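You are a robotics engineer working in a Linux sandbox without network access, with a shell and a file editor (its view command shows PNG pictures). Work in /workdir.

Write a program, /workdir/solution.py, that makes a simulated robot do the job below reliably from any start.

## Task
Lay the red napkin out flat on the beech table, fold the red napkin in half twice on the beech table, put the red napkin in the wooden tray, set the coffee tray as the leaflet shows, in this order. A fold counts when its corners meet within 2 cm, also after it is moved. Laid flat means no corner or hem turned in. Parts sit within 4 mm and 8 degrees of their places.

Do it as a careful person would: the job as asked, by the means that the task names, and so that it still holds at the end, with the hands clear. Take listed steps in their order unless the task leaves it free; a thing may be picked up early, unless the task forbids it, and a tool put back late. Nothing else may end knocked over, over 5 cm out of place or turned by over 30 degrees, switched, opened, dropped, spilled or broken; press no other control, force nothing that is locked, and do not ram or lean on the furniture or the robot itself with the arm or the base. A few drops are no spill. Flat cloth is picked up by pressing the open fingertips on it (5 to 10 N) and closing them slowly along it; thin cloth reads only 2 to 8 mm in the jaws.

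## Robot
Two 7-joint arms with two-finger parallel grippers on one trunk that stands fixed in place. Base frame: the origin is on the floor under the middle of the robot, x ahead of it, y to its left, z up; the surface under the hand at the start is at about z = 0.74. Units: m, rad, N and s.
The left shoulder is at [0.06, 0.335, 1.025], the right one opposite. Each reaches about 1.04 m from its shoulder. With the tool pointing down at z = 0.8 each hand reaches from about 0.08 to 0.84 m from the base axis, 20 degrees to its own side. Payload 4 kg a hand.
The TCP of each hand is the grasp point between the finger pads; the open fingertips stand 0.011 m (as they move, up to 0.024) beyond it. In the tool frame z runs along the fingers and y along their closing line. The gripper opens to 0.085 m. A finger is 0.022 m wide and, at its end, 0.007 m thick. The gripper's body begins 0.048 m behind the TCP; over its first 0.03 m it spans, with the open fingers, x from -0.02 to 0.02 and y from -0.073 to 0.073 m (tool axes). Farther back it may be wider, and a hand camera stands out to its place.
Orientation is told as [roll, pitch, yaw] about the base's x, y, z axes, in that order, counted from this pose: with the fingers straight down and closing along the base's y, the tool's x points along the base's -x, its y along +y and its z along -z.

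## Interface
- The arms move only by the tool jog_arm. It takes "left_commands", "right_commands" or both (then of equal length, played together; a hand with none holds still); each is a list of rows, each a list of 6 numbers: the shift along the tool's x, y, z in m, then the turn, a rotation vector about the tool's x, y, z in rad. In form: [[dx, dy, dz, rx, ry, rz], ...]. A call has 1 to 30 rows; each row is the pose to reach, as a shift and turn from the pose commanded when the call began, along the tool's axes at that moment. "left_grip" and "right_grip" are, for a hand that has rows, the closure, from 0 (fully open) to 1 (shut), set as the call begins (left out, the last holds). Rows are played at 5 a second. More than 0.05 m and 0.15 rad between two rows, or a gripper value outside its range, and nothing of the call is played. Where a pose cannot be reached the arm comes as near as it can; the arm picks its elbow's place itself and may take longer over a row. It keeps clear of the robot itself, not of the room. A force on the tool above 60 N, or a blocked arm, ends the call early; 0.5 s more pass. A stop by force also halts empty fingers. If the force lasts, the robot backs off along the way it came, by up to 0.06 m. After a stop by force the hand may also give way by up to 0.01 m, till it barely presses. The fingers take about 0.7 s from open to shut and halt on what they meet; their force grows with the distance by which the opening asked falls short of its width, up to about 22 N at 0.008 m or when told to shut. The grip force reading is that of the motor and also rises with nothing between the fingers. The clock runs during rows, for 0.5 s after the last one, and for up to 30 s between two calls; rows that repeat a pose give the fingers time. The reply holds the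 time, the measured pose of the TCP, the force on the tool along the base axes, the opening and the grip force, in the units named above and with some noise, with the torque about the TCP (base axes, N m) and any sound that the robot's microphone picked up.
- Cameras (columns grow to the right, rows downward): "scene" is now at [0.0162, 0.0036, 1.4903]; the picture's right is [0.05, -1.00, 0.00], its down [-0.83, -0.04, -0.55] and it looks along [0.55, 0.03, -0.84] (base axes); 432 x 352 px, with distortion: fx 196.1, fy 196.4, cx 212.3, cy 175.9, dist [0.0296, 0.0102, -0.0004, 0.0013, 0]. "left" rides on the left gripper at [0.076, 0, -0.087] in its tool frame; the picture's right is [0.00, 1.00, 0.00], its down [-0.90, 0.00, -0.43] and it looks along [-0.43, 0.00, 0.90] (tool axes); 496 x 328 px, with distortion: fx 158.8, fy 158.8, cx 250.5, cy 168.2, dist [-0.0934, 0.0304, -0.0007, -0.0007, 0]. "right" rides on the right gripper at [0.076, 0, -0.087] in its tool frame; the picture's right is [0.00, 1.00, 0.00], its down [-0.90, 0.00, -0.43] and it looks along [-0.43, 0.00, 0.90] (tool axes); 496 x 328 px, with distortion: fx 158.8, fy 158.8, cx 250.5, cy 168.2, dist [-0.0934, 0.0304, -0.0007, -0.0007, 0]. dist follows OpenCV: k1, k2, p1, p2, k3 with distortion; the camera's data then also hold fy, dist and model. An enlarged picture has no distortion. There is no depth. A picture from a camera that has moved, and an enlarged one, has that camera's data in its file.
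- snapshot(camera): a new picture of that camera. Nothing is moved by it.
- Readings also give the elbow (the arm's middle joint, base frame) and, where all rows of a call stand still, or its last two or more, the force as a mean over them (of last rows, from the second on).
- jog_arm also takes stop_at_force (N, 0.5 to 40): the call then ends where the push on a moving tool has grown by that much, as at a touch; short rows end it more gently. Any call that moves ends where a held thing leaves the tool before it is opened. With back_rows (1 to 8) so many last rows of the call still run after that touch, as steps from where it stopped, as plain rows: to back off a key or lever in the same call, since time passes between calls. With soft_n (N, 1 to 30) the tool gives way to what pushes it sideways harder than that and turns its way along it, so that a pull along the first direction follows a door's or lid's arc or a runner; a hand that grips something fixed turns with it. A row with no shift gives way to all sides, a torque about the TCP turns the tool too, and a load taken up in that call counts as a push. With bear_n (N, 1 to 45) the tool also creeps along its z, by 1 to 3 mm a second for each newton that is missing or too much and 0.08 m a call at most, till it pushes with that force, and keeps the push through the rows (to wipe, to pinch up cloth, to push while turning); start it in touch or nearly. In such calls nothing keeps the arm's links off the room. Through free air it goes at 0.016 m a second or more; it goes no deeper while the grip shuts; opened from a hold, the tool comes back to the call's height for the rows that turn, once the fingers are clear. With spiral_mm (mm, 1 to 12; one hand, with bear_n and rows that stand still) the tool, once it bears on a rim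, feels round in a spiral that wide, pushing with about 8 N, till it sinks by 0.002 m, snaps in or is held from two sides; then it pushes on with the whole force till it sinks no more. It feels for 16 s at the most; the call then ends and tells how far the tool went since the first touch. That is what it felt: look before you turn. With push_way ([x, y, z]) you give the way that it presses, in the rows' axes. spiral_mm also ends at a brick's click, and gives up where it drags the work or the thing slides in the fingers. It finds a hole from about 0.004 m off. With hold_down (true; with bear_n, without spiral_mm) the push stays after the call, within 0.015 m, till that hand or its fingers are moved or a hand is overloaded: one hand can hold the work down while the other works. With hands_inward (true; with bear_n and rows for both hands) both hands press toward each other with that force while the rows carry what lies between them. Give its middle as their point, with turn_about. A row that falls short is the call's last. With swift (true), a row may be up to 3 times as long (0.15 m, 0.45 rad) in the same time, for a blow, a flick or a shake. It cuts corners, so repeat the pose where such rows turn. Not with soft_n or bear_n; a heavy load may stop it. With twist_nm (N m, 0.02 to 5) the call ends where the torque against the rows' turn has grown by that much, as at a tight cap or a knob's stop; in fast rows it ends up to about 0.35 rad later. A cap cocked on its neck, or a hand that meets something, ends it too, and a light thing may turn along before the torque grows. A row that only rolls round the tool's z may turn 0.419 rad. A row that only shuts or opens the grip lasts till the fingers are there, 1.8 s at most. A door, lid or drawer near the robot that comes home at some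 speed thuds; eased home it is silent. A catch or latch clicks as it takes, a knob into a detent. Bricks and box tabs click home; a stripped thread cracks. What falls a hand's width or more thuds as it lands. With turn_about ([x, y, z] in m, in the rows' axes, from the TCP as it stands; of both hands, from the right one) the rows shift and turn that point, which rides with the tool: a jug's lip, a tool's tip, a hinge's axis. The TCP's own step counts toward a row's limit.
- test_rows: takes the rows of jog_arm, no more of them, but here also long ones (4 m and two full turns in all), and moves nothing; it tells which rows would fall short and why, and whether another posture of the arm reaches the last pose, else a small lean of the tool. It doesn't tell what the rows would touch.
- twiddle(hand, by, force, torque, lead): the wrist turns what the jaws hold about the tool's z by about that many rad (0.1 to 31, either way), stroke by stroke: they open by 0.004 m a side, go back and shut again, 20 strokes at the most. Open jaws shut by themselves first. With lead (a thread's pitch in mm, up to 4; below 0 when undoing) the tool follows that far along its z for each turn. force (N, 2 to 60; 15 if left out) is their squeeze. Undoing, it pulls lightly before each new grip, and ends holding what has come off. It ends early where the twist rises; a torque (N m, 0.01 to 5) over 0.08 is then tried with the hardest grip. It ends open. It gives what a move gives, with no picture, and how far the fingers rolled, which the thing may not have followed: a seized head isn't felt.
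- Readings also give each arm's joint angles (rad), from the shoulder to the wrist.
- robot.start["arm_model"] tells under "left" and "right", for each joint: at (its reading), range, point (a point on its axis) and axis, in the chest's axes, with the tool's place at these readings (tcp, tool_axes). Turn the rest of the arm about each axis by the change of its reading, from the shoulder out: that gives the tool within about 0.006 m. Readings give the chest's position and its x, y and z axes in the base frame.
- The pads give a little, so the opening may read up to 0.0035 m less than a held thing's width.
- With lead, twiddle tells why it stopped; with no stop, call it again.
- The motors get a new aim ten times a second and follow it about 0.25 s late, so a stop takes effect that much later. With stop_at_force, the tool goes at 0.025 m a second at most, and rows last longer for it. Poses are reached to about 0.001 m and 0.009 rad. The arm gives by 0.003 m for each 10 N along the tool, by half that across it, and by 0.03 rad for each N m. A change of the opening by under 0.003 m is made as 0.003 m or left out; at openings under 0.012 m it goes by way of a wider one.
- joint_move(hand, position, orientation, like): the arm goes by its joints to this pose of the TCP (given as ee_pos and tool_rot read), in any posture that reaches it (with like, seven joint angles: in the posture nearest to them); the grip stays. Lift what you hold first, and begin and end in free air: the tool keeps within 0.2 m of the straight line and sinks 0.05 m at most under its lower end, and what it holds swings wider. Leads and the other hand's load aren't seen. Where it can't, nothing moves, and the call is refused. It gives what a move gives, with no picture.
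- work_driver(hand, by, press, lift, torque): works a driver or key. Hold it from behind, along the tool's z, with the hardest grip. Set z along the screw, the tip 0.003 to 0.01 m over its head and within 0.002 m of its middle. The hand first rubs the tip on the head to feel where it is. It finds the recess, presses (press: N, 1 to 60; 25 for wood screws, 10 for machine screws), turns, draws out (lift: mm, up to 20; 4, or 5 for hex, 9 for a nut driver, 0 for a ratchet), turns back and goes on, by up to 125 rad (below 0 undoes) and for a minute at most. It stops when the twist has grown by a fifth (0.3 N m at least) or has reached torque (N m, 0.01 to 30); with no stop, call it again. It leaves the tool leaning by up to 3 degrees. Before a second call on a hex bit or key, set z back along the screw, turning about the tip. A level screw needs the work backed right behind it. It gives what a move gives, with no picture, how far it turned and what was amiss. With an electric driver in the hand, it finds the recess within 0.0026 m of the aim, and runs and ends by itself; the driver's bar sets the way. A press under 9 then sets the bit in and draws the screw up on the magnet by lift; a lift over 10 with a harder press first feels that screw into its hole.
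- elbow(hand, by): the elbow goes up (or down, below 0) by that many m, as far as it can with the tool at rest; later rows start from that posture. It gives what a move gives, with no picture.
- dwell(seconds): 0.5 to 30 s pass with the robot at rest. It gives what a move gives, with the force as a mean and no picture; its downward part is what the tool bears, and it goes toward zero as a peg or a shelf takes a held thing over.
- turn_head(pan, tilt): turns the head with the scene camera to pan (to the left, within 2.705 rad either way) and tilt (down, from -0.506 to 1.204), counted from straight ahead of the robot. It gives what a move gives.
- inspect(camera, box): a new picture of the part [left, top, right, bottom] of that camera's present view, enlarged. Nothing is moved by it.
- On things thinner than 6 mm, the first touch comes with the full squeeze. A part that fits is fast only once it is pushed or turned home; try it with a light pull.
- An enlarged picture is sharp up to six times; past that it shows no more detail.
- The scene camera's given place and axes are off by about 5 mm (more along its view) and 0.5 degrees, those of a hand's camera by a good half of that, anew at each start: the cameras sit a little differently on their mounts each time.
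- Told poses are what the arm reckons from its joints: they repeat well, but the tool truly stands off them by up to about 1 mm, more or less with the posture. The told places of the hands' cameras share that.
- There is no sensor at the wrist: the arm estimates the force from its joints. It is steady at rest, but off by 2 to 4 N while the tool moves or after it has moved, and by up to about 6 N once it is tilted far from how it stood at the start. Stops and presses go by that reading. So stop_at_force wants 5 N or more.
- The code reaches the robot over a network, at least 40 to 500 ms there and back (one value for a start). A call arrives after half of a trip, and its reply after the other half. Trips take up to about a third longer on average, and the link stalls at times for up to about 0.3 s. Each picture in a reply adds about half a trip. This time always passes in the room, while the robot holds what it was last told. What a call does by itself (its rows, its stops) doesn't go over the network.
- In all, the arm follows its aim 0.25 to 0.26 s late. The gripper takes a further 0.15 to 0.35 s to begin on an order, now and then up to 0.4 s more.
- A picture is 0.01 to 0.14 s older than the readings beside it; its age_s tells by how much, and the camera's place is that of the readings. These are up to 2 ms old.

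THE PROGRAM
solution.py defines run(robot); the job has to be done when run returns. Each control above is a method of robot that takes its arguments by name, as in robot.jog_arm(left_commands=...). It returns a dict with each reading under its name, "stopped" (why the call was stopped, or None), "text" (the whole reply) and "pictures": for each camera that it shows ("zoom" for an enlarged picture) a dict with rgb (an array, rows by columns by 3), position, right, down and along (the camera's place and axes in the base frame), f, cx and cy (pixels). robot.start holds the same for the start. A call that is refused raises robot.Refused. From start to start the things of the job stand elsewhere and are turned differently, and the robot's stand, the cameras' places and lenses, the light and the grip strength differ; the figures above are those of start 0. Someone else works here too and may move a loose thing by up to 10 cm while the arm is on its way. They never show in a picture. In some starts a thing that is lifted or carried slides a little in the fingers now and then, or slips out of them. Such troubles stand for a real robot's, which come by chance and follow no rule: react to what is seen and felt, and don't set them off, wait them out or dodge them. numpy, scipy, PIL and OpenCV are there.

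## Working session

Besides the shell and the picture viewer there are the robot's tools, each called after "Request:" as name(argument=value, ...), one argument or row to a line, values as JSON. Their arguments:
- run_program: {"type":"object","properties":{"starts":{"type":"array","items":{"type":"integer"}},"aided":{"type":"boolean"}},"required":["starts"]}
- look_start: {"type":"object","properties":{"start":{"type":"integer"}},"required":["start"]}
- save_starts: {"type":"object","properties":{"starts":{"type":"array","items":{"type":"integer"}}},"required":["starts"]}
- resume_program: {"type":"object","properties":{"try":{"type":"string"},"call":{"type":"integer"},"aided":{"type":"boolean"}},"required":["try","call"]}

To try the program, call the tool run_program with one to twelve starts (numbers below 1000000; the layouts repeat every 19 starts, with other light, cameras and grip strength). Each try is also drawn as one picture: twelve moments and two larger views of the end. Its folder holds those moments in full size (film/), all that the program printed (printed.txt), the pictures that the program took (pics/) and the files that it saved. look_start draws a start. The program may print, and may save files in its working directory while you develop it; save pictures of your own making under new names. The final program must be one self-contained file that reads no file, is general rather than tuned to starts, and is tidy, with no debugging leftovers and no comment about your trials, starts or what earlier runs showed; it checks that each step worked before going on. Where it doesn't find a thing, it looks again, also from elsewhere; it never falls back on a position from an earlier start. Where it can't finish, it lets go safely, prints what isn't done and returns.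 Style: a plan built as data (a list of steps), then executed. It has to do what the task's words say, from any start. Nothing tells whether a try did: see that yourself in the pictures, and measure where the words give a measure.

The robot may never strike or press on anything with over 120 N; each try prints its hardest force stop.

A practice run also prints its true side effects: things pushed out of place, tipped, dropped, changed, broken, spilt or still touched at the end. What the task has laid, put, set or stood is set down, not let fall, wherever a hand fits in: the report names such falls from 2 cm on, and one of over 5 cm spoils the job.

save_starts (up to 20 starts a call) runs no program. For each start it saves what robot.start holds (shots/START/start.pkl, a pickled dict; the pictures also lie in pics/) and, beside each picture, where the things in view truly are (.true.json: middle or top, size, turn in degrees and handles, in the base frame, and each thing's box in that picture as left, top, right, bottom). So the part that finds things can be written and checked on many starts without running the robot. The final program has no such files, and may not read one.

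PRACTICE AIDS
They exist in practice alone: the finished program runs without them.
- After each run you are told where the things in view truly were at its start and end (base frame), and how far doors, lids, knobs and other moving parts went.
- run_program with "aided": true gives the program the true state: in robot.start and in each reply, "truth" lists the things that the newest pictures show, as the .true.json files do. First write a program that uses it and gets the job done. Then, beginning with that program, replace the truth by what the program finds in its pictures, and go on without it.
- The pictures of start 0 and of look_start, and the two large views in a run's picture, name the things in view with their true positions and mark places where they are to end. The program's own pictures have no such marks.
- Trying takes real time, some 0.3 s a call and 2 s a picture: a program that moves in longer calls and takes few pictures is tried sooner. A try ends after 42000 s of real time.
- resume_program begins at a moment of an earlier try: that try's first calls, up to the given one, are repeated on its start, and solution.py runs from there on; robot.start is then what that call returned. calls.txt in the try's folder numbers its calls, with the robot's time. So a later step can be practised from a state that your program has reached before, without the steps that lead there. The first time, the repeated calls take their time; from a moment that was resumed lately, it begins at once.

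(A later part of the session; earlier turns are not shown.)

```bash
cd /workdir && cat src/20_room.py src/30_clothvis.py src/35_job.py
```

```text
# ---------------------------------------------------------------- seeing the table

class Box:
    """A rectangle on the table. Its yaw is the heading of its first side."""

    def __init__(self, centre, yaw, size):
        self.centre, self.yaw, self.size = np.array(centre, float), float(yaw), np.array(size, float)

    def place(self, local):
        return self.centre + turned(local, self.yaw)

    def local(self, xy):
        return turned(xy - self.centre, -self.yaw)

    def corners(self):
        return self.place(self.size / 2 * [(1, 1), (-1, 1), (-1, -1), (1, -1)])

    def outside_by(self, xy):
        return np.max(np.abs(self.local(xy)) - self.size / 2, axis=-1)


def best_box(view, feature, size, yaws, front_only=False):
    """The rectangle of this size in which the feature most exceeds that of its surround, and by how much."""
    reach = int((length(size) / 2 + 0.03) / view.step)
    offsets = -np.moveaxis(np.mgrid[-reach:reach + 1, -reach:reach + 1], 0, -1) * view.step
    found = []
    for yaw in yaws:
        shape = Box((0, 0), yaw, size)
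        outside = shape.outside_by(offsets)
        inner = np.clip(0.5 - outside / view.step, 0, 1) * (1 + 2 * (outside > -0.02))
        outer = np.clip(0.5 + outside / view.step, 0, 1) * (outside < 0.02)
        if front_only:
            outer *= shape.local(offsets)[..., 1] < 0
        kernel = inner / inner.sum() - outer / outer.sum()
        response = cv2.filter2D(feature.astype(np.float32), -1, kernel.astype(np.float32),
                                borderType=cv2.BORDER_CONSTANT)
        _, score, _, pixel = cv2.minMaxLoc(response)
        found.append((score, Box(view.place(pixel), yaw, size)))
    return max(found, key=lambda option: option[0])


def first_fall(places, profile, by):
    """The first of the places at which the profile has dropped by so much within three steps."""
    return float(places[3 + np.argmax(np.append(profile[:-4] - profile[3:-1], np.inf) > by)])


def tones(view, wood):
    """How much redder, yellower and lighter than the bare wood each place is."""
    return [channel - np.median(channel[wood & view.seen])
            for channel in (view.red, view.yellow, np.log(view.rgb[..., 1]))]


# For each thing: the size and the height of its outline, and its colour as a function of the tones.
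OUTLINES = {
    "crockery tray": ((0.27, 0.19), 0.006, lambda red, yellow, light: (-red - 0.2) / 0.15 * (light < 0.3)),
    "wooden tray": ((0.245, 0.245), 0.018,
                    lambda red, yellow, light: (red - 0.3 * np.clip(light, -0.5, 0.5) - 0.04) / 0.2 * (yellow > -0.05)),
    "leaflet": ((0.42, 0.02), 0.005, lambda red, yellow, light: (-yellow - 0.08) / 0.1 * np.clip(light / 0.2, 0, 1)),
    "coffee tray": ((0.25, 0.15), 0.007,
                    lambda red, yellow, light: np.maximum((yellow - 0.03) / 0.2, (light - 0.3) / 0.15)),
}


class Room:
    """Where the table's edges, the three trays and the leaflet are."""

    def __init__(self, picture):
        low, high = (0.1, -0.8), (0.9, 0.72)
        view = TopView(picture, low, high, 0.004, TABLE_Z)
        x, y = view.xy[..., 0], view.xy[..., 1]
        middle = (x > 0.28) & (x < 0.62) & (np.abs(y) < 0.55)
        _, yellow, light = tones(view, middle)
        near, aside = x[:, 0] < 0.33, y[0] > 0.4
        self.front = first_fall(x[near, 0], np.median(light[near][:, np.abs(y[0]) < 0.5], axis=1), 0.22) + 0.006
        tint = np.median(yellow[(x[:, 0] > 0.4) & (x[:, 0] < 0.9)][:, aside], axis=0)
        self.left = first_fall(y[0, aside][::-1], tint[::-1], 0.12) - 0.004
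        self.things = {}
        for name, (_, height, _) in OUTLINES.items():
            view = TopView(picture, low, high, 0.004, TABLE_Z + height)
            if not self._find(name, view, middle, np.radians(np.arange(-134, -45, 2))):
                raise StepFailed(f"the {name} is not to be seen")

    def _find(self, name, view, wood, yaws):
        size, _, colour = OUTLINES[name]
        free = view.seen & self.on_table(view.xy, -0.02) & (self.clearance(view.xy, but=name) > -0.005)
        if name == "leaflet":
            free &= (view.xy[..., 0] > self.front + 0.2) & (np.abs(view.xy[..., 1]) < 0.5)
        elif "leaflet" in self.things:
            free &= view.xy[..., 0] < self.back(view.xy[..., 1])
        feature = np.clip(colour(*tones(view, wood)), 0, 1) * free
        score, box = best_box(view, feature, np.array(size), yaws, front_only=name == "leaflet")
        if score > 0.25:
            self.things[name] = Box(box.place((0, 0.09)), box.yaw, (0.42, 0.2)) if name == "leaflet" else box
        return score > 0.25

    def find_again(self, name, picture):
        """Bring a tray's place up to date from a nearer picture. Tells whether it shows there."""
        box = self.things[name]
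        view = TopView(picture, box.centre - 0.3, box.centre + 0.3, 0.0025, TABLE_Z + OUTLINES[name][1])
        wood = self.on_table(view.xy) & (self.clearance(view.xy) > 0.01)
        return self._find(name, view, wood, box.yaw + np.radians(np.arange(-30, 31, 1.5)))

    def shift(self, offset):
        self.front, self.left = self.front + offset[0], self.left + offset[1]
        for box in self.things.values():
            box.centre += offset

    def on_table(self, xy, margin=0.0):
        return (xy[..., 0] > self.front + margin) & (xy[..., 1] < self.left - margin)

    def clearance(self, xy, but=None):
        """How far these points are from the trays and the leaflet."""
        return np.min([np.ones(np.shape(xy)[:-1])]
                      + [box.outside_by(xy) for name, box in self.things.items() if name != but], axis=0)

    def free_sides(self):
        """The least and the greatest y of the free strip between the trays."""
        return (max(self.things[name].corners()[:, 1].max() for name in ("coffee tray", "crockery tray")),
                self.things["wooden tray"].corners()[:, 1].min())

    def back(self, y):
        """The x of the leaflet's foot line at this y."""
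        leaflet = self.things["leaflet"]
        foot = leaflet.place((0, -0.1))
        return foot[0] + (y - foot[1]) / np.tan(leaflet.yaw)


# ---------------------------------------------------------------- seeing the napkin

NAPKIN = 0.30
CHECK_PERIOD = 0.03425
STRIPE_WIDTH = 0.0145
FIRST_STRIPE = (0.006, 0.020)   # from a hem to the middle of its first red stripe: two hems of each kind


def stripes(distance, first):
    off = np.abs(wrap(distance - first, CHECK_PERIOD))
    return np.clip((STRIPE_WIDTH / 2 - off) / 0.004 + 0.5, 0, 1)


def gingham(across, along):
    """Redness of the check pattern where these two stripe profiles cross."""
    return (0.17 * np.add.outer(across, along) + 0.34 * np.outer(across, along)).astype(np.float32)


class Corner:
    """A true corner of the napkin, lying open on the table."""

    def __init__(self, xy, inward, kinds, score, index):
        self.xy, self.inward, self.score, self.index = xy, inward, score, index
        self.parity = sum(kinds) % 2    # neighbouring corners differ in this


class Cloth:
    """The napkin's outline in a top view, with the hems and corners that its pattern confirms."""

    def __init__(self, view, allowed):
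        self.view = view
        usable = view.seen & allowed
        tint = view.yellow - 0.2 * view.red
        wood = (tint > np.percentile(tint[usable], 90) - 0.13) & usable
        wood_tint, wood_red = np.median(tint[wood]), np.median(view.red[wood])
        bright = view.rgb[..., 0] > 0.3 * np.median(view.rgb[..., 0][wood])
        checks = (view.red > wood_red + 0.45) & (tint < wood_tint - 0.1) & bright & usable
        mask = (tint < wood_tint - 0.125) & (view.red > wood_red - 0.55) & bright & usable
        mask = ndimage.binary_opening(mask | checks, np.ones((3, 3)))
        labels, count = ndimage.label(mask)
        votes = np.bincount(labels[checks], minlength=count + 1)
        votes[0] = 0
        self.found = votes.max() * view.step ** 2 > 1.5e-4
        if not self.found:
            return
        self.mask = ndimage.binary_fill_holes(labels == votes.argmax())
        self.area = self.mask.sum() * view.step ** 2
        self.middle = view.xy[self.mask].mean(axis=0)
        self.redness = (1 - np.exp(-view.red)).astype(np.float32)
        self._trace_outline(usable)
        self.hem = self._hem_scores() > 0.72
        self.corners = self._find_corners()

    def _trace_outline(self, usable):
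        """Outline points 1 mm apart, counterclockwise, with their inward normals."""
        contours = cv2.findContours(self.mask.astype(np.uint8), cv2.RETR_EXTERNAL, cv2.CHAIN_APPROX_NONE)[0]
        points = self.view.place(max(contours, key=len)[:, 0])
        points = ndimage.gaussian_filter1d(points, 1.0, axis=0, mode="wrap")
        if cv2.contourArea(points.astype(np.float32), True) < 0:
            points = points[::-1]
        points = np.vstack([points, points[:1]])
        run = np.concatenate([[0], np.cumsum(length(np.diff(points, axis=0)))])
        even = np.arange(0, run[-1], 0.001)
        self.outline = np.stack([np.interp(even, run, points[:, k]) for k in (0, 1)], axis=1)
        tangent = ndimage.gaussian_filter1d(self.outline, 6, axis=0, order=1, mode="wrap")
        self.normal = turned(tangent / length(tangent)[:, None], np.pi / 2)
        self.cut = self.view.at(ndimage.binary_erosion(usable, iterations=3), self.outline) < 0.5

    def _hem_scores(self):
        """For each outline point, how well the pattern beside it fits a hem rather than a fold."""
        depth, along = np.arange(2, 31) * 0.001, np.arange(-18, 19) * 0.001
        strip = self.view.at(self.redness, self.outline[:, None] + self.normal[:, None] * depth[:, None])
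        strip = np.pad(strip, ((18, 18), (0, 0)), mode="wrap")
        scores = [cv2.matchTemplate(strip, gingham(stripes(along, phase), stripes(depth, first)),
                                    cv2.TM_CCOEFF_NORMED)[:, 0]
                  for first in FIRST_STRIPE for phase in np.arange(16) * CHECK_PERIOD / 16]
        return np.where(self.cut, 0, np.max(scores, axis=0))

    def _find_corners(self):
        outline, count = self.outline, len(self.outline)
        ahead, behind = np.roll(outline, -15, axis=0) - outline, np.roll(outline, 15, axis=0) - outline
        angle = (np.arctan2(behind[:, 1], behind[:, 0]) - np.arctan2(ahead[:, 1], ahead[:, 0])) % (2 * np.pi)
        sharpest = (angle == ndimage.minimum_filter1d(angle, 21, mode="wrap")) & (angle < 2.2) & ~self.cut
        depth = np.arange(2, 36) * 0.001
        corners = []
        for index in np.flatnonzero(sharpest):
            legs = []
            for sense in (1, -1):
                points = outline[(index + sense * np.arange(4, 28)) % count]
                axis = np.linalg.svd(points - points.mean(axis=0), full_matrices=False)[2][0]
                legs.append((points.mean(axis=0), axis * np.sign(axis @ (points[-1] - points[0]))))
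            (a, u), (b, v) = legs
            if abs(u @ v) > 0.55:
                continue
            xy = a + u * np.linalg.solve(np.column_stack([u, -v]), b - a)[0]
            if length(xy - outline[index]) > 0.006:
                continue
            patch = self.view.at(self.redness, xy + depth[:, None, None] * u + depth[None, :, None] * v)
            score, kinds = max(
                (correlation(patch, gingham(stripes(depth, FIRST_STRIPE[i]), stripes(depth, FIRST_STRIPE[j]))), (i, j))
                for i in (0, 1) for j in (0, 1))
            if score > 0.72:
                corners.append(Corner(xy, direction(u + v), kinds, score, index))
        return corners

    def hem_runs(self):
        """Stretches of the outline that are one hem, as (first index, number of points)."""
        count = len(self.outline)
        hem = ndimage.minimum_filter1d(ndimage.maximum_filter1d(self.hem, 25, mode="wrap"), 25, mode="wrap")
        for corner in self.corners:
            hem[(corner.index + np.arange(-30, 31)) % count] = True
        bend = np.sum(np.roll(self.normal, 9, axis=0) * np.roll(self.normal, -9, axis=0), axis=1)
        for corner in self.corners:
            bend[(corner.index + np.arange(-22, 23)) % count] = 1
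        hem &= bend > 0.8
        hem[[corner.index for corner in self.corners]] = False
        starts = np.flatnonzero(hem & ~np.roll(hem, 1))
        return [(int(first), int(np.argmin(np.roll(hem, -first)))) for first in starts]


# ---------------------------------------------------------------- getting ready, and the wooden tray

HOVER_Z = 0.87
RIM_MIDDLE = 0.1165      # from the wooden tray's centre
STRIP_WIDTH = 0.50       # the free strip wanted for spreading the napkin


class Job:
    """The robot and what it knows of the table."""

    def __init__(self, robot):
        self.rig = Rig(robot)
        self.room = None
        self.tray_home = None

    def park(self, right_y, left_y):
        """Raise both hands and take them to the sides of the scene camera's view."""
        rig, paths = self.rig, {}
        for hand, y in (("left", left_y), ("right", right_y)):
            tool = rig.aim[hand]
            paths[hand] = [pose(tool[:2], max(tool[2], 0.92), tool[5]), pose((0.42, y), 1.02, SIDE[hand] * np.pi / 2)]
        rig.dash(paths)
        for hand in HANDS:
            if rig.wound_up(hand):
                rig.repose(hand, shifted(rig.aim[hand], 0.04))

    def park_beside_strip(self):
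        right, left = self.room.free_sides()
        self.park(right - 0.06, left + 0.06)


def survey(job):
    """Bring the arms into their usual posture and find the things on the table."""
    rig = job.rig
    for hand in HANDS:
        if np.abs(np.subtract(rig.reply[hand + "_joint angles"], POSTURE[hand])).max() > 1.5:
            rig.repose(hand, pose((0.45, 0.27 * SIDE[hand]), 1.05, 0.0))
    rig.level_head()
    rig.dash({"left": pose((0.42, 0.40), 1.08, np.pi / 2), "right": pose((0.42, -0.45), 1.08, -np.pi / 2)})
    job.room = room = Room(rig.snapshot("scene"))
    from_afar = room.things["wooden tray"]
    near = look_at_wooden_tray(job)
    offset = near.centre - from_afar.centre
    if length(offset) < 0.035:
        room.things["wooden tray"] = from_afar
        room.shift(offset)
        rig.offset["scene"] = at_height(offset, 0.0)
    room.things["wooden tray"] = near
    rig.snapshot("scene")


def look_at_wooden_tray(job):
    for height in (1.06, 1.11):
        job.rig.dash({"left": pose(job.room.things["wooden tray"].centre + (0, 0.06), height, np.pi / 2)})
        if job.room.find_again("wooden tray", job.rig.snapshot("left")):
            return job.room.things["wooden tray"]
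    raise StepFailed("the wooden tray is not to be seen")


def slide_wooden_tray(job, goal):
    """Take the tray by the middle of its left rim and slide it till its centre is at the goal."""
    rig, room = job.rig, job.room
    for _ in range(5):
        tray = room.things["wooden tray"]
        if length(goal - tray.centre) < 0.012:
            return
        outward = np.pi / 2 + wrap(tray.yaw, np.pi / 2)
        grip = pose(tray.centre + RIM_MIDDLE * unit(outward), 0.776, outward + np.pi / 2)
        rig.dash({"left": shifted(grip, 0.25)}, {"left": 0.05})
        if not room.find_again("wooden tray", rig.snapshot("left")):
            look_at_wooden_tray(job)
        if length(room.things["wooden tray"].centre - tray.centre) > 0.012:
            continue
        rig.move({"left": [shifted(grip, 0.04), grip]})
        rig.stay(["left"], gap=0.0)
        if 0.002 < rig.gap("left") < 0.02:
            rig.move({"left": shifted(grip, xy=goal - tray.centre)}, speed=0.15, rest=1)
            room.things["wooden tray"] = Box(tray.centre + rig.aim["left"][:2] - grip[:2], tray.yaw, tray.size)
        rig.stay(["left"], gap=0.04)
        rig.move({"left": shifted(rig.aim["left"], 0.08)})
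        look_at_wooden_tray(job)
    raise StepFailed("the wooden tray would not slide")


def make_room(job):
    """Slide the wooden tray aside, as far as spreading the napkin needs."""
    room = job.room
    tray = room.things["wooden tray"]
    job.tray_home = tray.centre.copy()
    right, left = room.free_sides()
    way = min(STRIP_WIDTH - (left - right), room.left - 0.01 - tray.corners()[:, 1].max())
    if way > 0.03:
        slide_wooden_tray(job, tray.centre + (0, way))


def return_wooden_tray(job):
    slide_wooden_tray(job, job.tray_home)
```

```bash
cd /workdir && cat src/40_flatten.py dev/wrap.py dev/draw.py dev/mk.sh dev/t.py dev/show.sh
```

```text
# ---------------------------------------------------------------- handling the napkin

PINCH_GAP = 0.03
PINCH_FORCE = 7
CORNER_SPAN = 0.247      # between the hands when they hold one hem taut by its corners
HANG_Z = 1.10


class Pinch:
    """A place on the napkin's outline to take it by. The pinched ridge runs inward from there."""

    def __init__(self, edge, inward, kind):
        self.edge, self.inward, self.kind = edge, inward, kind
        self.spot = edge + inward * {"corner": 0.024, "hem": 0.016, "fold": 0.02}[kind]

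    def found_in(self, cloth):
        """The same place in another picture of the napkin, if that shows it."""
        corners = [corner for corner in cloth.corners if length(corner.xy - self.edge) < 0.02]
        if corners and self.kind == "corner":
            return Pinch(corners[0].xy, corners[0].inward, self.kind)
        away = length(cloth.outline - self.edge) + cloth.cut + (cloth.normal @ self.inward < 0.3)
        if away.min() > 0.025:
            return None
        near = cloth.outline[away < away.min() + 0.008]
        edge = cloth.outline[away.argmin()] if self.kind == "hem" else near[np.argmin(near @ self.inward)]
        return Pinch(edge, self.inward, self.kind)


def see_cloth(job, picture, low, high):
    room, view = job.room, TopView(picture, low, high)
    allowed = room.on_table(view.xy, 0.002) & (room.clearance(view.xy) > 0.004)
    return Cloth(view, allowed & (view.xy[..., 0] < room.back(view.xy[..., 1]) - 0.006))


def look_at_napkin(job):
    """The napkin as the scene camera shows it, with the hands out of the way."""
    room = job.room
    job.park_beside_strip()
    right, left = room.free_sides()
    for margin in (0.02, 0.25):
        low = (room.front - 0.01, right - margin)
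        high = (max(room.back(right), room.back(left)), left + margin)
        picture = job.rig.enlarge("scene", at_height([low, high, (low[0], high[1]), (high[0], low[1])], TABLE_Z))
        cloth = see_cloth(job, picture, low, high)
        if cloth.found:
            return cloth
    raise StepFailed("the napkin is not to be seen")


def camera_place(tool):
    return tool[:2] - 0.08 * unit(tool[5])


def crowding(room, tools):
    """How badly these poses crowd each other, the leaflet, or the arms' reach."""
    cost = 0.0
    for hand, tool in tools.items():
        camera = camera_place(tool)
        cost += 1.0 * (not yaw_allowed(hand, tool, tool[5])) + 10 * max(camera[0] + 0.02 - room.back(camera[1]), 0)
        cost += 10 * max(WRIST_NEAREST - wrist_reach(hand, leaned_into_reach(hand, tool)), 0)
    if len(tools) == 2:
        left, right = ([tool[:2], camera_place(tool)] for tool in tools.values())
        cost += 10 * max(0.16 - min(length(a - b) for a in left for b in right), 0)
    return cost


def wrist_yaws(room, starts, ends):
    """The turns by half a circle that suit each hand best at both its poses."""
    def cost(turns):
        first, last = ({hand: tools[hand] + [0, 0, 0, 0, 0, turn] for hand, turn in zip(tools, turns)}
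                       for tools in (starts, ends))
        winding = sum(abs(SIDE[hand] * tool[5] - 1.8) for hand, tool in first.items())
        return crowding(room, first) + crowding(room, last) + 0.01 * winding
    turns = min(itertools.product(np.pi * np.arange(-2, 3), repeat=len(starts)), key=cost)
    return dict(zip(starts, turns)), cost(turns)


def take(job, pinches, yaws):
    """Pinch the napkin at these places. Returns them as seen from near, or None if it has been moved."""
    rig = job.rig

    def poses(z):
        return {hand: leaned_pinch(hand, pinch.spot, z, yaws[hand]) for hand, pinch in pinches.items()}

    hover = poses(HOVER_Z)
    rig.dash({hand: [pose(tool[:2], 0.95, tool[5]), tool] for hand, tool in hover.items()},
             dict.fromkeys(pinches, PINCH_GAP))
    pinches = dict(pinches)
    for hand, pinch in pinches.items():
        cloth = see_cloth(job, rig.snapshot(hand), pinch.spot - 0.065, pinch.spot + 0.065)
        pinches[hand] = pinch.found_in(cloth) if cloth.found else None
    if None in pinches.values():
        return None
    rig.move(poses(TABLE_Z + fingertip(PINCH_GAP) + 0.004), speed=0.15)
    slack = dict.fromkeys(pinches, np.zeros(2))
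    if len(pinches) == 2:
        line = direction(pinches["left"].spot - pinches["right"].spot)
        slack = {hand: -SIDE[hand] * line * PINCH_GAP / 2 * abs(line @ unit(yaws[hand] + np.pi / 2)) for hand in HANDS}
    rig.move({hand: [rig.aim[hand]] * 3 + [shifted(rig.aim[hand], xy=slack[hand])] for hand in pinches},
             speed=0.04, bear_n=PINCH_FORCE)
    rig.stay(pinches, gap=0.0, rows=4, bear_n=PINCH_FORCE)
    return pinches


def leaned_pinch(hand, spot, z, yaw):
    """The pose that brings the fingertips over this spot, leaning if the arm's reach asks for it."""
    upright = pose(spot, z, yaw)
    tool = leaned_into_reach(hand, upright)
    tool[:3] += 0.024 * (axes_of(upright)[:, 2] - axes_of(tool)[:, 2])
    tool[2] += 0.011 * abs(tool[4])
    return tool


def let_go(job, hands):
    """Open the fingers while they rest on the cloth, which smooths the pinched ridge out again."""
    rig = job.rig
    rig.stay(hands, rows=2, bear_n=4)
    rig.stay(hands, gap=PINCH_GAP + 0.004, rows=3, bear_n=4)
    rig.move({hand: shifted(rig.aim[hand], 0.06) for hand in hands}, speed=0.12)


# ---------------------------------------------------------------- laying the napkin flat

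def lies_flat(cloth):
    """Whether the outline is the whole square, with no corner or hem turned in."""
    (x, y), sides, angle = cv2.minAreaRect((1000 * cloth.outline).astype(np.float32))
    box = Box((x / 1000, y / 1000), np.radians(angle), np.array(sides) / 1000)
    missing = max(length(cloth.outline - corner).min() for corner in box.corners())
    return cloth.area > 0.94 * NAPKIN ** 2 and missing < 0.02 and cloth.hem.mean() > 0.7


def choose_pinches(room, cloth):
    """The most promising places to lift the napkin by: two corners, the ends of a hem, or its far ends."""
    def free(pinch):
        return (room.on_table(pinch.spot, 0.015) and room.clearance(pinch.spot) > 0.03
                and pinch.spot[0] < room.back(pinch.spot[1]) - 0.04)

    count = len(cloth.outline)
    sure = [corner for corner in cloth.corners if corner.score > 0.8]
    at_corner = {corner.index: Pinch(corner.xy, corner.inward, "corner") for corner in sure}
    options = [(2 + a.score + b.score + length(a.xy - b.xy), at_corner[a.index], at_corner[b.index])
               for a, b in itertools.combinations(sure, 2) if a.parity != b.parity]
    for first, number in cloth.hem_runs():
        ends = []
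        for end, sense in ((first - 1, 1), (first + number, -1)):
            inside = (end + sense * np.arange(20, max(number // 2, 21), 10)) % count
            places = [at_corner[end % count]] if end % count in at_corner else []
            places += [Pinch(cloth.outline[i], cloth.normal[i], "hem") for i in inside]
            ends += [pinch for pinch in places if free(pinch)][:1]
        if len(ends) == 2:
            corners = sum(pinch.kind == "corner" for pinch in ends)
            options.append((1 + corners ** 2 + 4 * length(ends[0].spot - ends[1].spot), *ends))
    rim = [Pinch(cloth.outline[i], direction(cloth.outline[i - 22] + cloth.outline[(i + 22) % count]
                                             - 2 * cloth.outline[i] + 0.01 * cloth.normal[i]), "fold")
           for i in range(0, count, 6) if not cloth.cut[i]]
    rim = [pinch for pinch in rim + list(at_corner.values())
           if free(pinch) and cloth.view.at(cloth.mask, pinch.spot) > 0.5]
    options += [(length(a.edge - b.edge) + 0.04 * [a.kind, b.kind].count("corner"), a, b)
                for a, b in itertools.combinations(rim, 2)]
    options = [(value, a, b) for value, a, b in options if length(a.spot - b.spot) > 0.15 and free(a) and free(b)]
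    if options:
        return list(max(options, key=lambda option: option[0])[1:])
    if not rim:
        raise StepFailed("no part of the napkin lies free")
    return [max(rim, key=lambda pinch: length(pinch.edge - cloth.middle) + 0.04 * (pinch.kind == "corner"))]


class Spread:
    """One go at spreading the napkin: lift it, pull it taut between the hands, and draw it over the table."""

    def __init__(self, job, cloth, pinches):
        self.job = job
        right, left = job.room.free_sides()
        self.y = float(np.clip(0.0, right + 0.21, left - 0.21))
        self.widest = min(0.38, 2 * min(self.y - right, left - self.y) - 0.06)
        self.far = min(job.room.back(self.y + 0.17), job.room.back(self.y - 0.17))
        self.by_corners = [pinch.kind for pinch in pinches] == ["corner"] * 2
        holds = [dict(zip(HANDS, pair)) for pair in (pinches, pinches[::-1])]
        if len(pinches) == 1:
            holds = [{hand: pinches[0]} for hand in HANDS]
        plans = [self._plan(cloth, hold) for hold in holds]
        _, self.pinches, self.turn, self.way, self.yaws = min(plans, key=lambda plan: plan[0])

    def _plan(self, cloth, pinches):
        """What it costs to take the napkin so, how far it is turned, and which way it is drawn."""
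        room = self.job.room
        middle = np.mean([pinch.spot for pinch in pinches.values()], axis=0)
        turn, way, span = 0.0, 1, 0.0
        if len(pinches) == 2:
            line = pinches["left"].spot - pinches["right"].spot
            turn, span = wrap(np.pi / 2 - heading(line)), CORNER_SPAN
            if self.by_corners and turned(cloth.middle - middle, turn)[0] > 0:
                way = -1
        starts = {hand: pose(pinch.spot, 0.77, heading(pinch.inward)) for hand, pinch in pinches.items()}
        ends = {hand: pose((self._end(way), self.y + SIDE[hand] * span / 2), 0.77, tool[5] + turn)
                for hand, tool in starts.items()}
        turns, cost = wrist_yaws(room, starts, ends)
        cost += 2 * max(abs(turn) - 1.75, 0) + 0.05 * abs(turn) + 0.1 * (way < 0)
        return cost, pinches, turn, way, {hand: starts[hand][5] + turns[hand] for hand in pinches}

    def _end(self, way):
        return min(self.far - 0.06, self.job.room.front + 0.36) if way > 0 else self.job.room.front + 0.04

    def _poses(self, middle, z, span, turn_left=0.0):
        """Both hands about this middle, with so much of the turn still to go."""
        line = unit(np.pi / 2 - turn_left)
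        return {hand: leaned_into_reach(hand, pose(middle + SIDE[hand] * line * span / 2, z,
                                                   self.yaws[hand] + self.turn - turn_left)) for hand in self.pinches}

    def _carry(self, waypoints, **options):
        """Follow the waypoints to their end, also if the cloth leaves a hand on the way."""
        rig = self.job.rig
        if not rig.move({hand: [tools[hand] for tools in waypoints] for hand in self.pinches}, **options):
            rig.move(waypoints[-1], **options)

    def _span(self):
        rig = self.job.rig
        return length(rig.aim["left"][:2] - rig.aim["right"][:2]) if len(self.pinches) == 2 else 0.0

    def run(self):
        rig, room = self.job.rig, self.job.room
        if take(self.job, self.pinches, self.yaws) is None:
            return
        span, start = self._span(), np.mean([rig.aim[hand][:2] for hand in self.pinches], axis=0)
        above = np.array([room.front + 0.03 if self.way > 0 else self.far - 0.04, self.y])
        lift = [(0.0, 0.82), (0.25, 0.92), (0.5, 1.0), (0.75, 1.06), (1.0, HANG_Z)]
        self._carry([self._poses(start + part * (above - start), z, span, (1 - part) * self.turn) for part, z in lift])
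        kinds = {pinch.kind for pinch in self.pinches.values()}
        widest = CORNER_SPAN if self.by_corners else self.widest if "fold" in kinds else span + 0.01
        if span and widest > span + 0.012:
            taut = not rig.move(self._poses(above, HANG_Z, widest), stop_at_force=5)
            widest = self._span() - 0.015 * taut
        span = min(widest, span + 1.0) if span else 0.0
        end, low = self._end(self.way), TABLE_Z + fingertip(0.0) + 0.003
        if self.way > 0:
            path = [(room.front - 0.025, 1.06), (room.front - 0.025, 0.94), (room.front + 0.11, 0.82),
                    (end - 0.04, 0.785), (end, low)]
        else:
            path = [(above[0] + part * (end - above[0]), z)
                    for part, z in ((0, 1.07), (0.15, 1.035), (0.45, 0.95), (0.75, 0.85), (0.92, 0.79), (1, low))]
        self._carry([self._poses(np.array([x, self.y]), z, span) for x, z in path], speed=0.18)
        let_go(self.job, list(self.pinches))


def flatten(job):
    for _ in range(SPREADS):
        cloth = look_at_napkin(job)
        if lies_flat(cloth):
            return
        Spread(job, cloth, choose_pinches(job.room, cloth)).run()
    raise StepFailed("the napkin would not lie flat")


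# ================================================================ development harness
import time as _time, pickle as _pickle, traceback as _tb
_LOG=open('log.txt','a')
def log(*a): print(' '.join(map(str,a)).replace(', ',',').replace('-0.0,','0,').replace('0.0,','0,').replace('[0.','[.').replace(',0.',',.').replace('-0.','-.'),file=_LOG,flush=True)
def r3(v,n=3): return np.round(np.asarray(v,float),n).tolist()
TRUTH={}
class Spy:
    def __init__(s,robot):
        s.r=robot; s.Refused=robot.Refused; s.n=0; s.start=robot.start; s.note(s.start)
        if 'left_ee_pos' not in s.start: s.start=s.dwell(seconds=0.5)
    def note(s,o):
        for t in (o.get('truth') or []): TRUTH[t['name']]=t
    def __getattr__(s,name):
        f=getattr(s.r,name)
        def call(**k):
            t=_time.time(); o=f(**k); s.n+=1; s.note(o)
            if name in('snapshot','inspect'): log('#%d'%s.n,name,k.get('camera')); return o
            hs=[h for h in HANDS if h+'_commands' in k or k.get('hand')==h]
            opts={a:b for a,b in k.items() if not a.endswith('commands') and a not in('like',)}
            log('#%d'%s.n,name[:4],len(k.get(hs[0]+'_commands',[])) if hs else '',{a:(round(b,2) if isinstance(b,float) else b) for a,b in opts.items()},'t',o.get('time'),o.get('stopped') or '',
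                *['%s %s %s F%s gap %s q%s'%(h[0].upper(),r3(o[h+'_ee_pos']),r3(o[h+'_tool_rot'],2),r3(o[h+'_contact_force'],0),o[h+'_finger_gap'],r3(o[h+'_joint angles'],1)) for h in hs if h+'_ee_pos' in o])
            ex=[l for l in o['text'].split('\n') if l and not l.startswith(('left_','right_','time','chest','head','left joints','right joints'))]
            if ex: log('    ',ex)
            return o
        return call
def ip(p): return tuple(int(round(float(v))) for v in p)
_PIC=[0]; _LAST={}
def save_cloth(c,tag,pinches=()):
    n=TRUTH.get('red napkin'); o=draw_cloth(c,n and n['own_corners'],'%s %s'%(tag,n['lies_open'] if n else ''))
    for p in pinches: cv2.line(o,ip(c.view.pixel(p.edge)),ip(c.view.pixel(p.spot)),(0,255,0),3)
    cv2.imwrite('top_%s.png'%tag,o)
_look=look_at_napkin
def look_at_napkin(job):
    c=_look(job); _PIC[0]+=1; _LAST['tag']='%02d'%_PIC[0]; n=TRUTH.get('red napkin') or {}
    log('LOOK',_LAST['tag'],'call',job.rig.robot.n,'t',job.rig.reply['time'],'area %.3f hem %.2f'%(c.area/0.09,c.hem.mean()),'corners',[(r3(k.xy),round(k.score,2),k.parity) for k in c.corners],'TRUE',n.get('lies_open'),n.get('top_z'),n.get('own_corners'))
    save_cloth(c,_LAST['tag']); _LAST['cloth']=c; return c
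_take=take
def take(job,pinches,yaws,*a,**k):
    log('TAKE',{h:(p.kind,r3(p.spot),round(np.degrees(heading(p.inward))),round(np.degrees(yaws[h]))) for h,p in pinches.items()})
    if 'cloth' in _LAST: save_cloth(_LAST['cloth'],_LAST['tag'],pinches.values())
    o=_take(job,pinches,yaws,*a,**k)
    log('TOOK',o and {h:r3(p.spot-pinches[h].spot) for h,p in o.items()}); return o
def ip(p): return tuple(int(round(float(v))) for v in p)
def draw_cloth(c,truth=None,label=''):
    v=c.view; o=np.clip(v.rgb[...,::-1]-4,0,255).astype(np.uint8).copy()
    if c.found:
        px=v.pixel(c.outline); n=len(px)
        cv2.polylines(o,[px.round().astype(np.int32)],True,(60,60,60),1)
        for a,m in c.hem_runs():
            if m>25: cv2.polylines(o,[(px-v.pixel(c.outline+c.normal*0.003)+px)[(a+np.arange(m))%n].round().astype(np.int32)],False,(255,80,0),2)
        for k in c.corners:
            cv2.circle(o,ip(v.pixel(k.xy)),9,(255,0,255) if k.parity else (0,255,255),2); cv2.putText(o,'%d'%(100*k.score),ip(v.pixel(k.xy-k.inward*0.025)+[-8,4]),0,0.45,(0,0,0),1)
    if truth is not None:
        for i,q in enumerate(truth): cv2.putText(o,str(i),ip(v.pixel(np.array(q[:2]))+[-5,5]),0,0.55,(0,150,0),2)
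    cv2.putText(o,label,(2,14),0,0.55,(0,0,0),2)
    return o
#!/bin/bash
# mk.sh experiment.py
cd /workdir; cat src/*.py dev/wrap.py dev/draw.py "$1" > solution.py; python3 -m py_compile solution.py && python3 -m pyflakes solution.py 2>/dev/null | grep -v redefinition | head
import sys,json,glob,pickle,os,importlib.util,time
import numpy as np,cv2
def build(*parts):
    ns={}
    exec(compile(''.join(open(f).read() for f in sorted(glob.glob('/workdir/src/*.py'))),'sol','exec'),ns); return ns
globals().update(build())
def loadpic(path):
    p=json.load(open(path[:-4]+'.json')); p['rgb']=cv2.imread(path)[:,:,::-1].copy(); return Picture(p)
def grid(ims,cols,out='/tmp/m0.png',scale=1):
    H=max(i.shape[0] for i in ims);W=max(i.shape[1] for i in ims); rows=(len(ims)+cols-1)//cols
    M=np.zeros((rows*H,cols*W,3),np.uint8)
    for k,i in enumerate(ims):
        r,c=divmod(k,cols); M[r*H:r*H+i.shape[0],c*W:c*W+i.shape[1]]=i
    if scale!=1: M=cv2.resize(M,None,fx=scale,fy=scale,interpolation=cv2.INTER_AREA)
    cv2.imwrite(out,M)
exec(open('/workdir/dev/draw.py').read())
def picmap(d):
    """log call number -> picture file"""
    ns=[int(l.split()[0][1:]) for l in open(d+'/log.txt') if l.startswith('#') and l.split()[1] in('snapshot','inspect')]
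    fs=[f for f in sorted(glob.glob(d+'/pics/*.png')) if not f.split('/')[-1].startswith('000')]
    return dict(zip(ns,fs[-len(ns):] if len(fs)>len(ns) else fs))
#!/bin/bash
cd /workdir/runs/$1; date; grep -v "snapshot\|inspect\|START\|END" log.txt | sed 's/ q\[[^]]*\]//g' | cut -c1-${2:-200}; python3 ../../dev/mont.py /tmp/m0.png 4 0.8 $(ls top_E*.png top_C*.png 2>/dev/null | sort -r -t_ -k2.1,2.1 -s)
```

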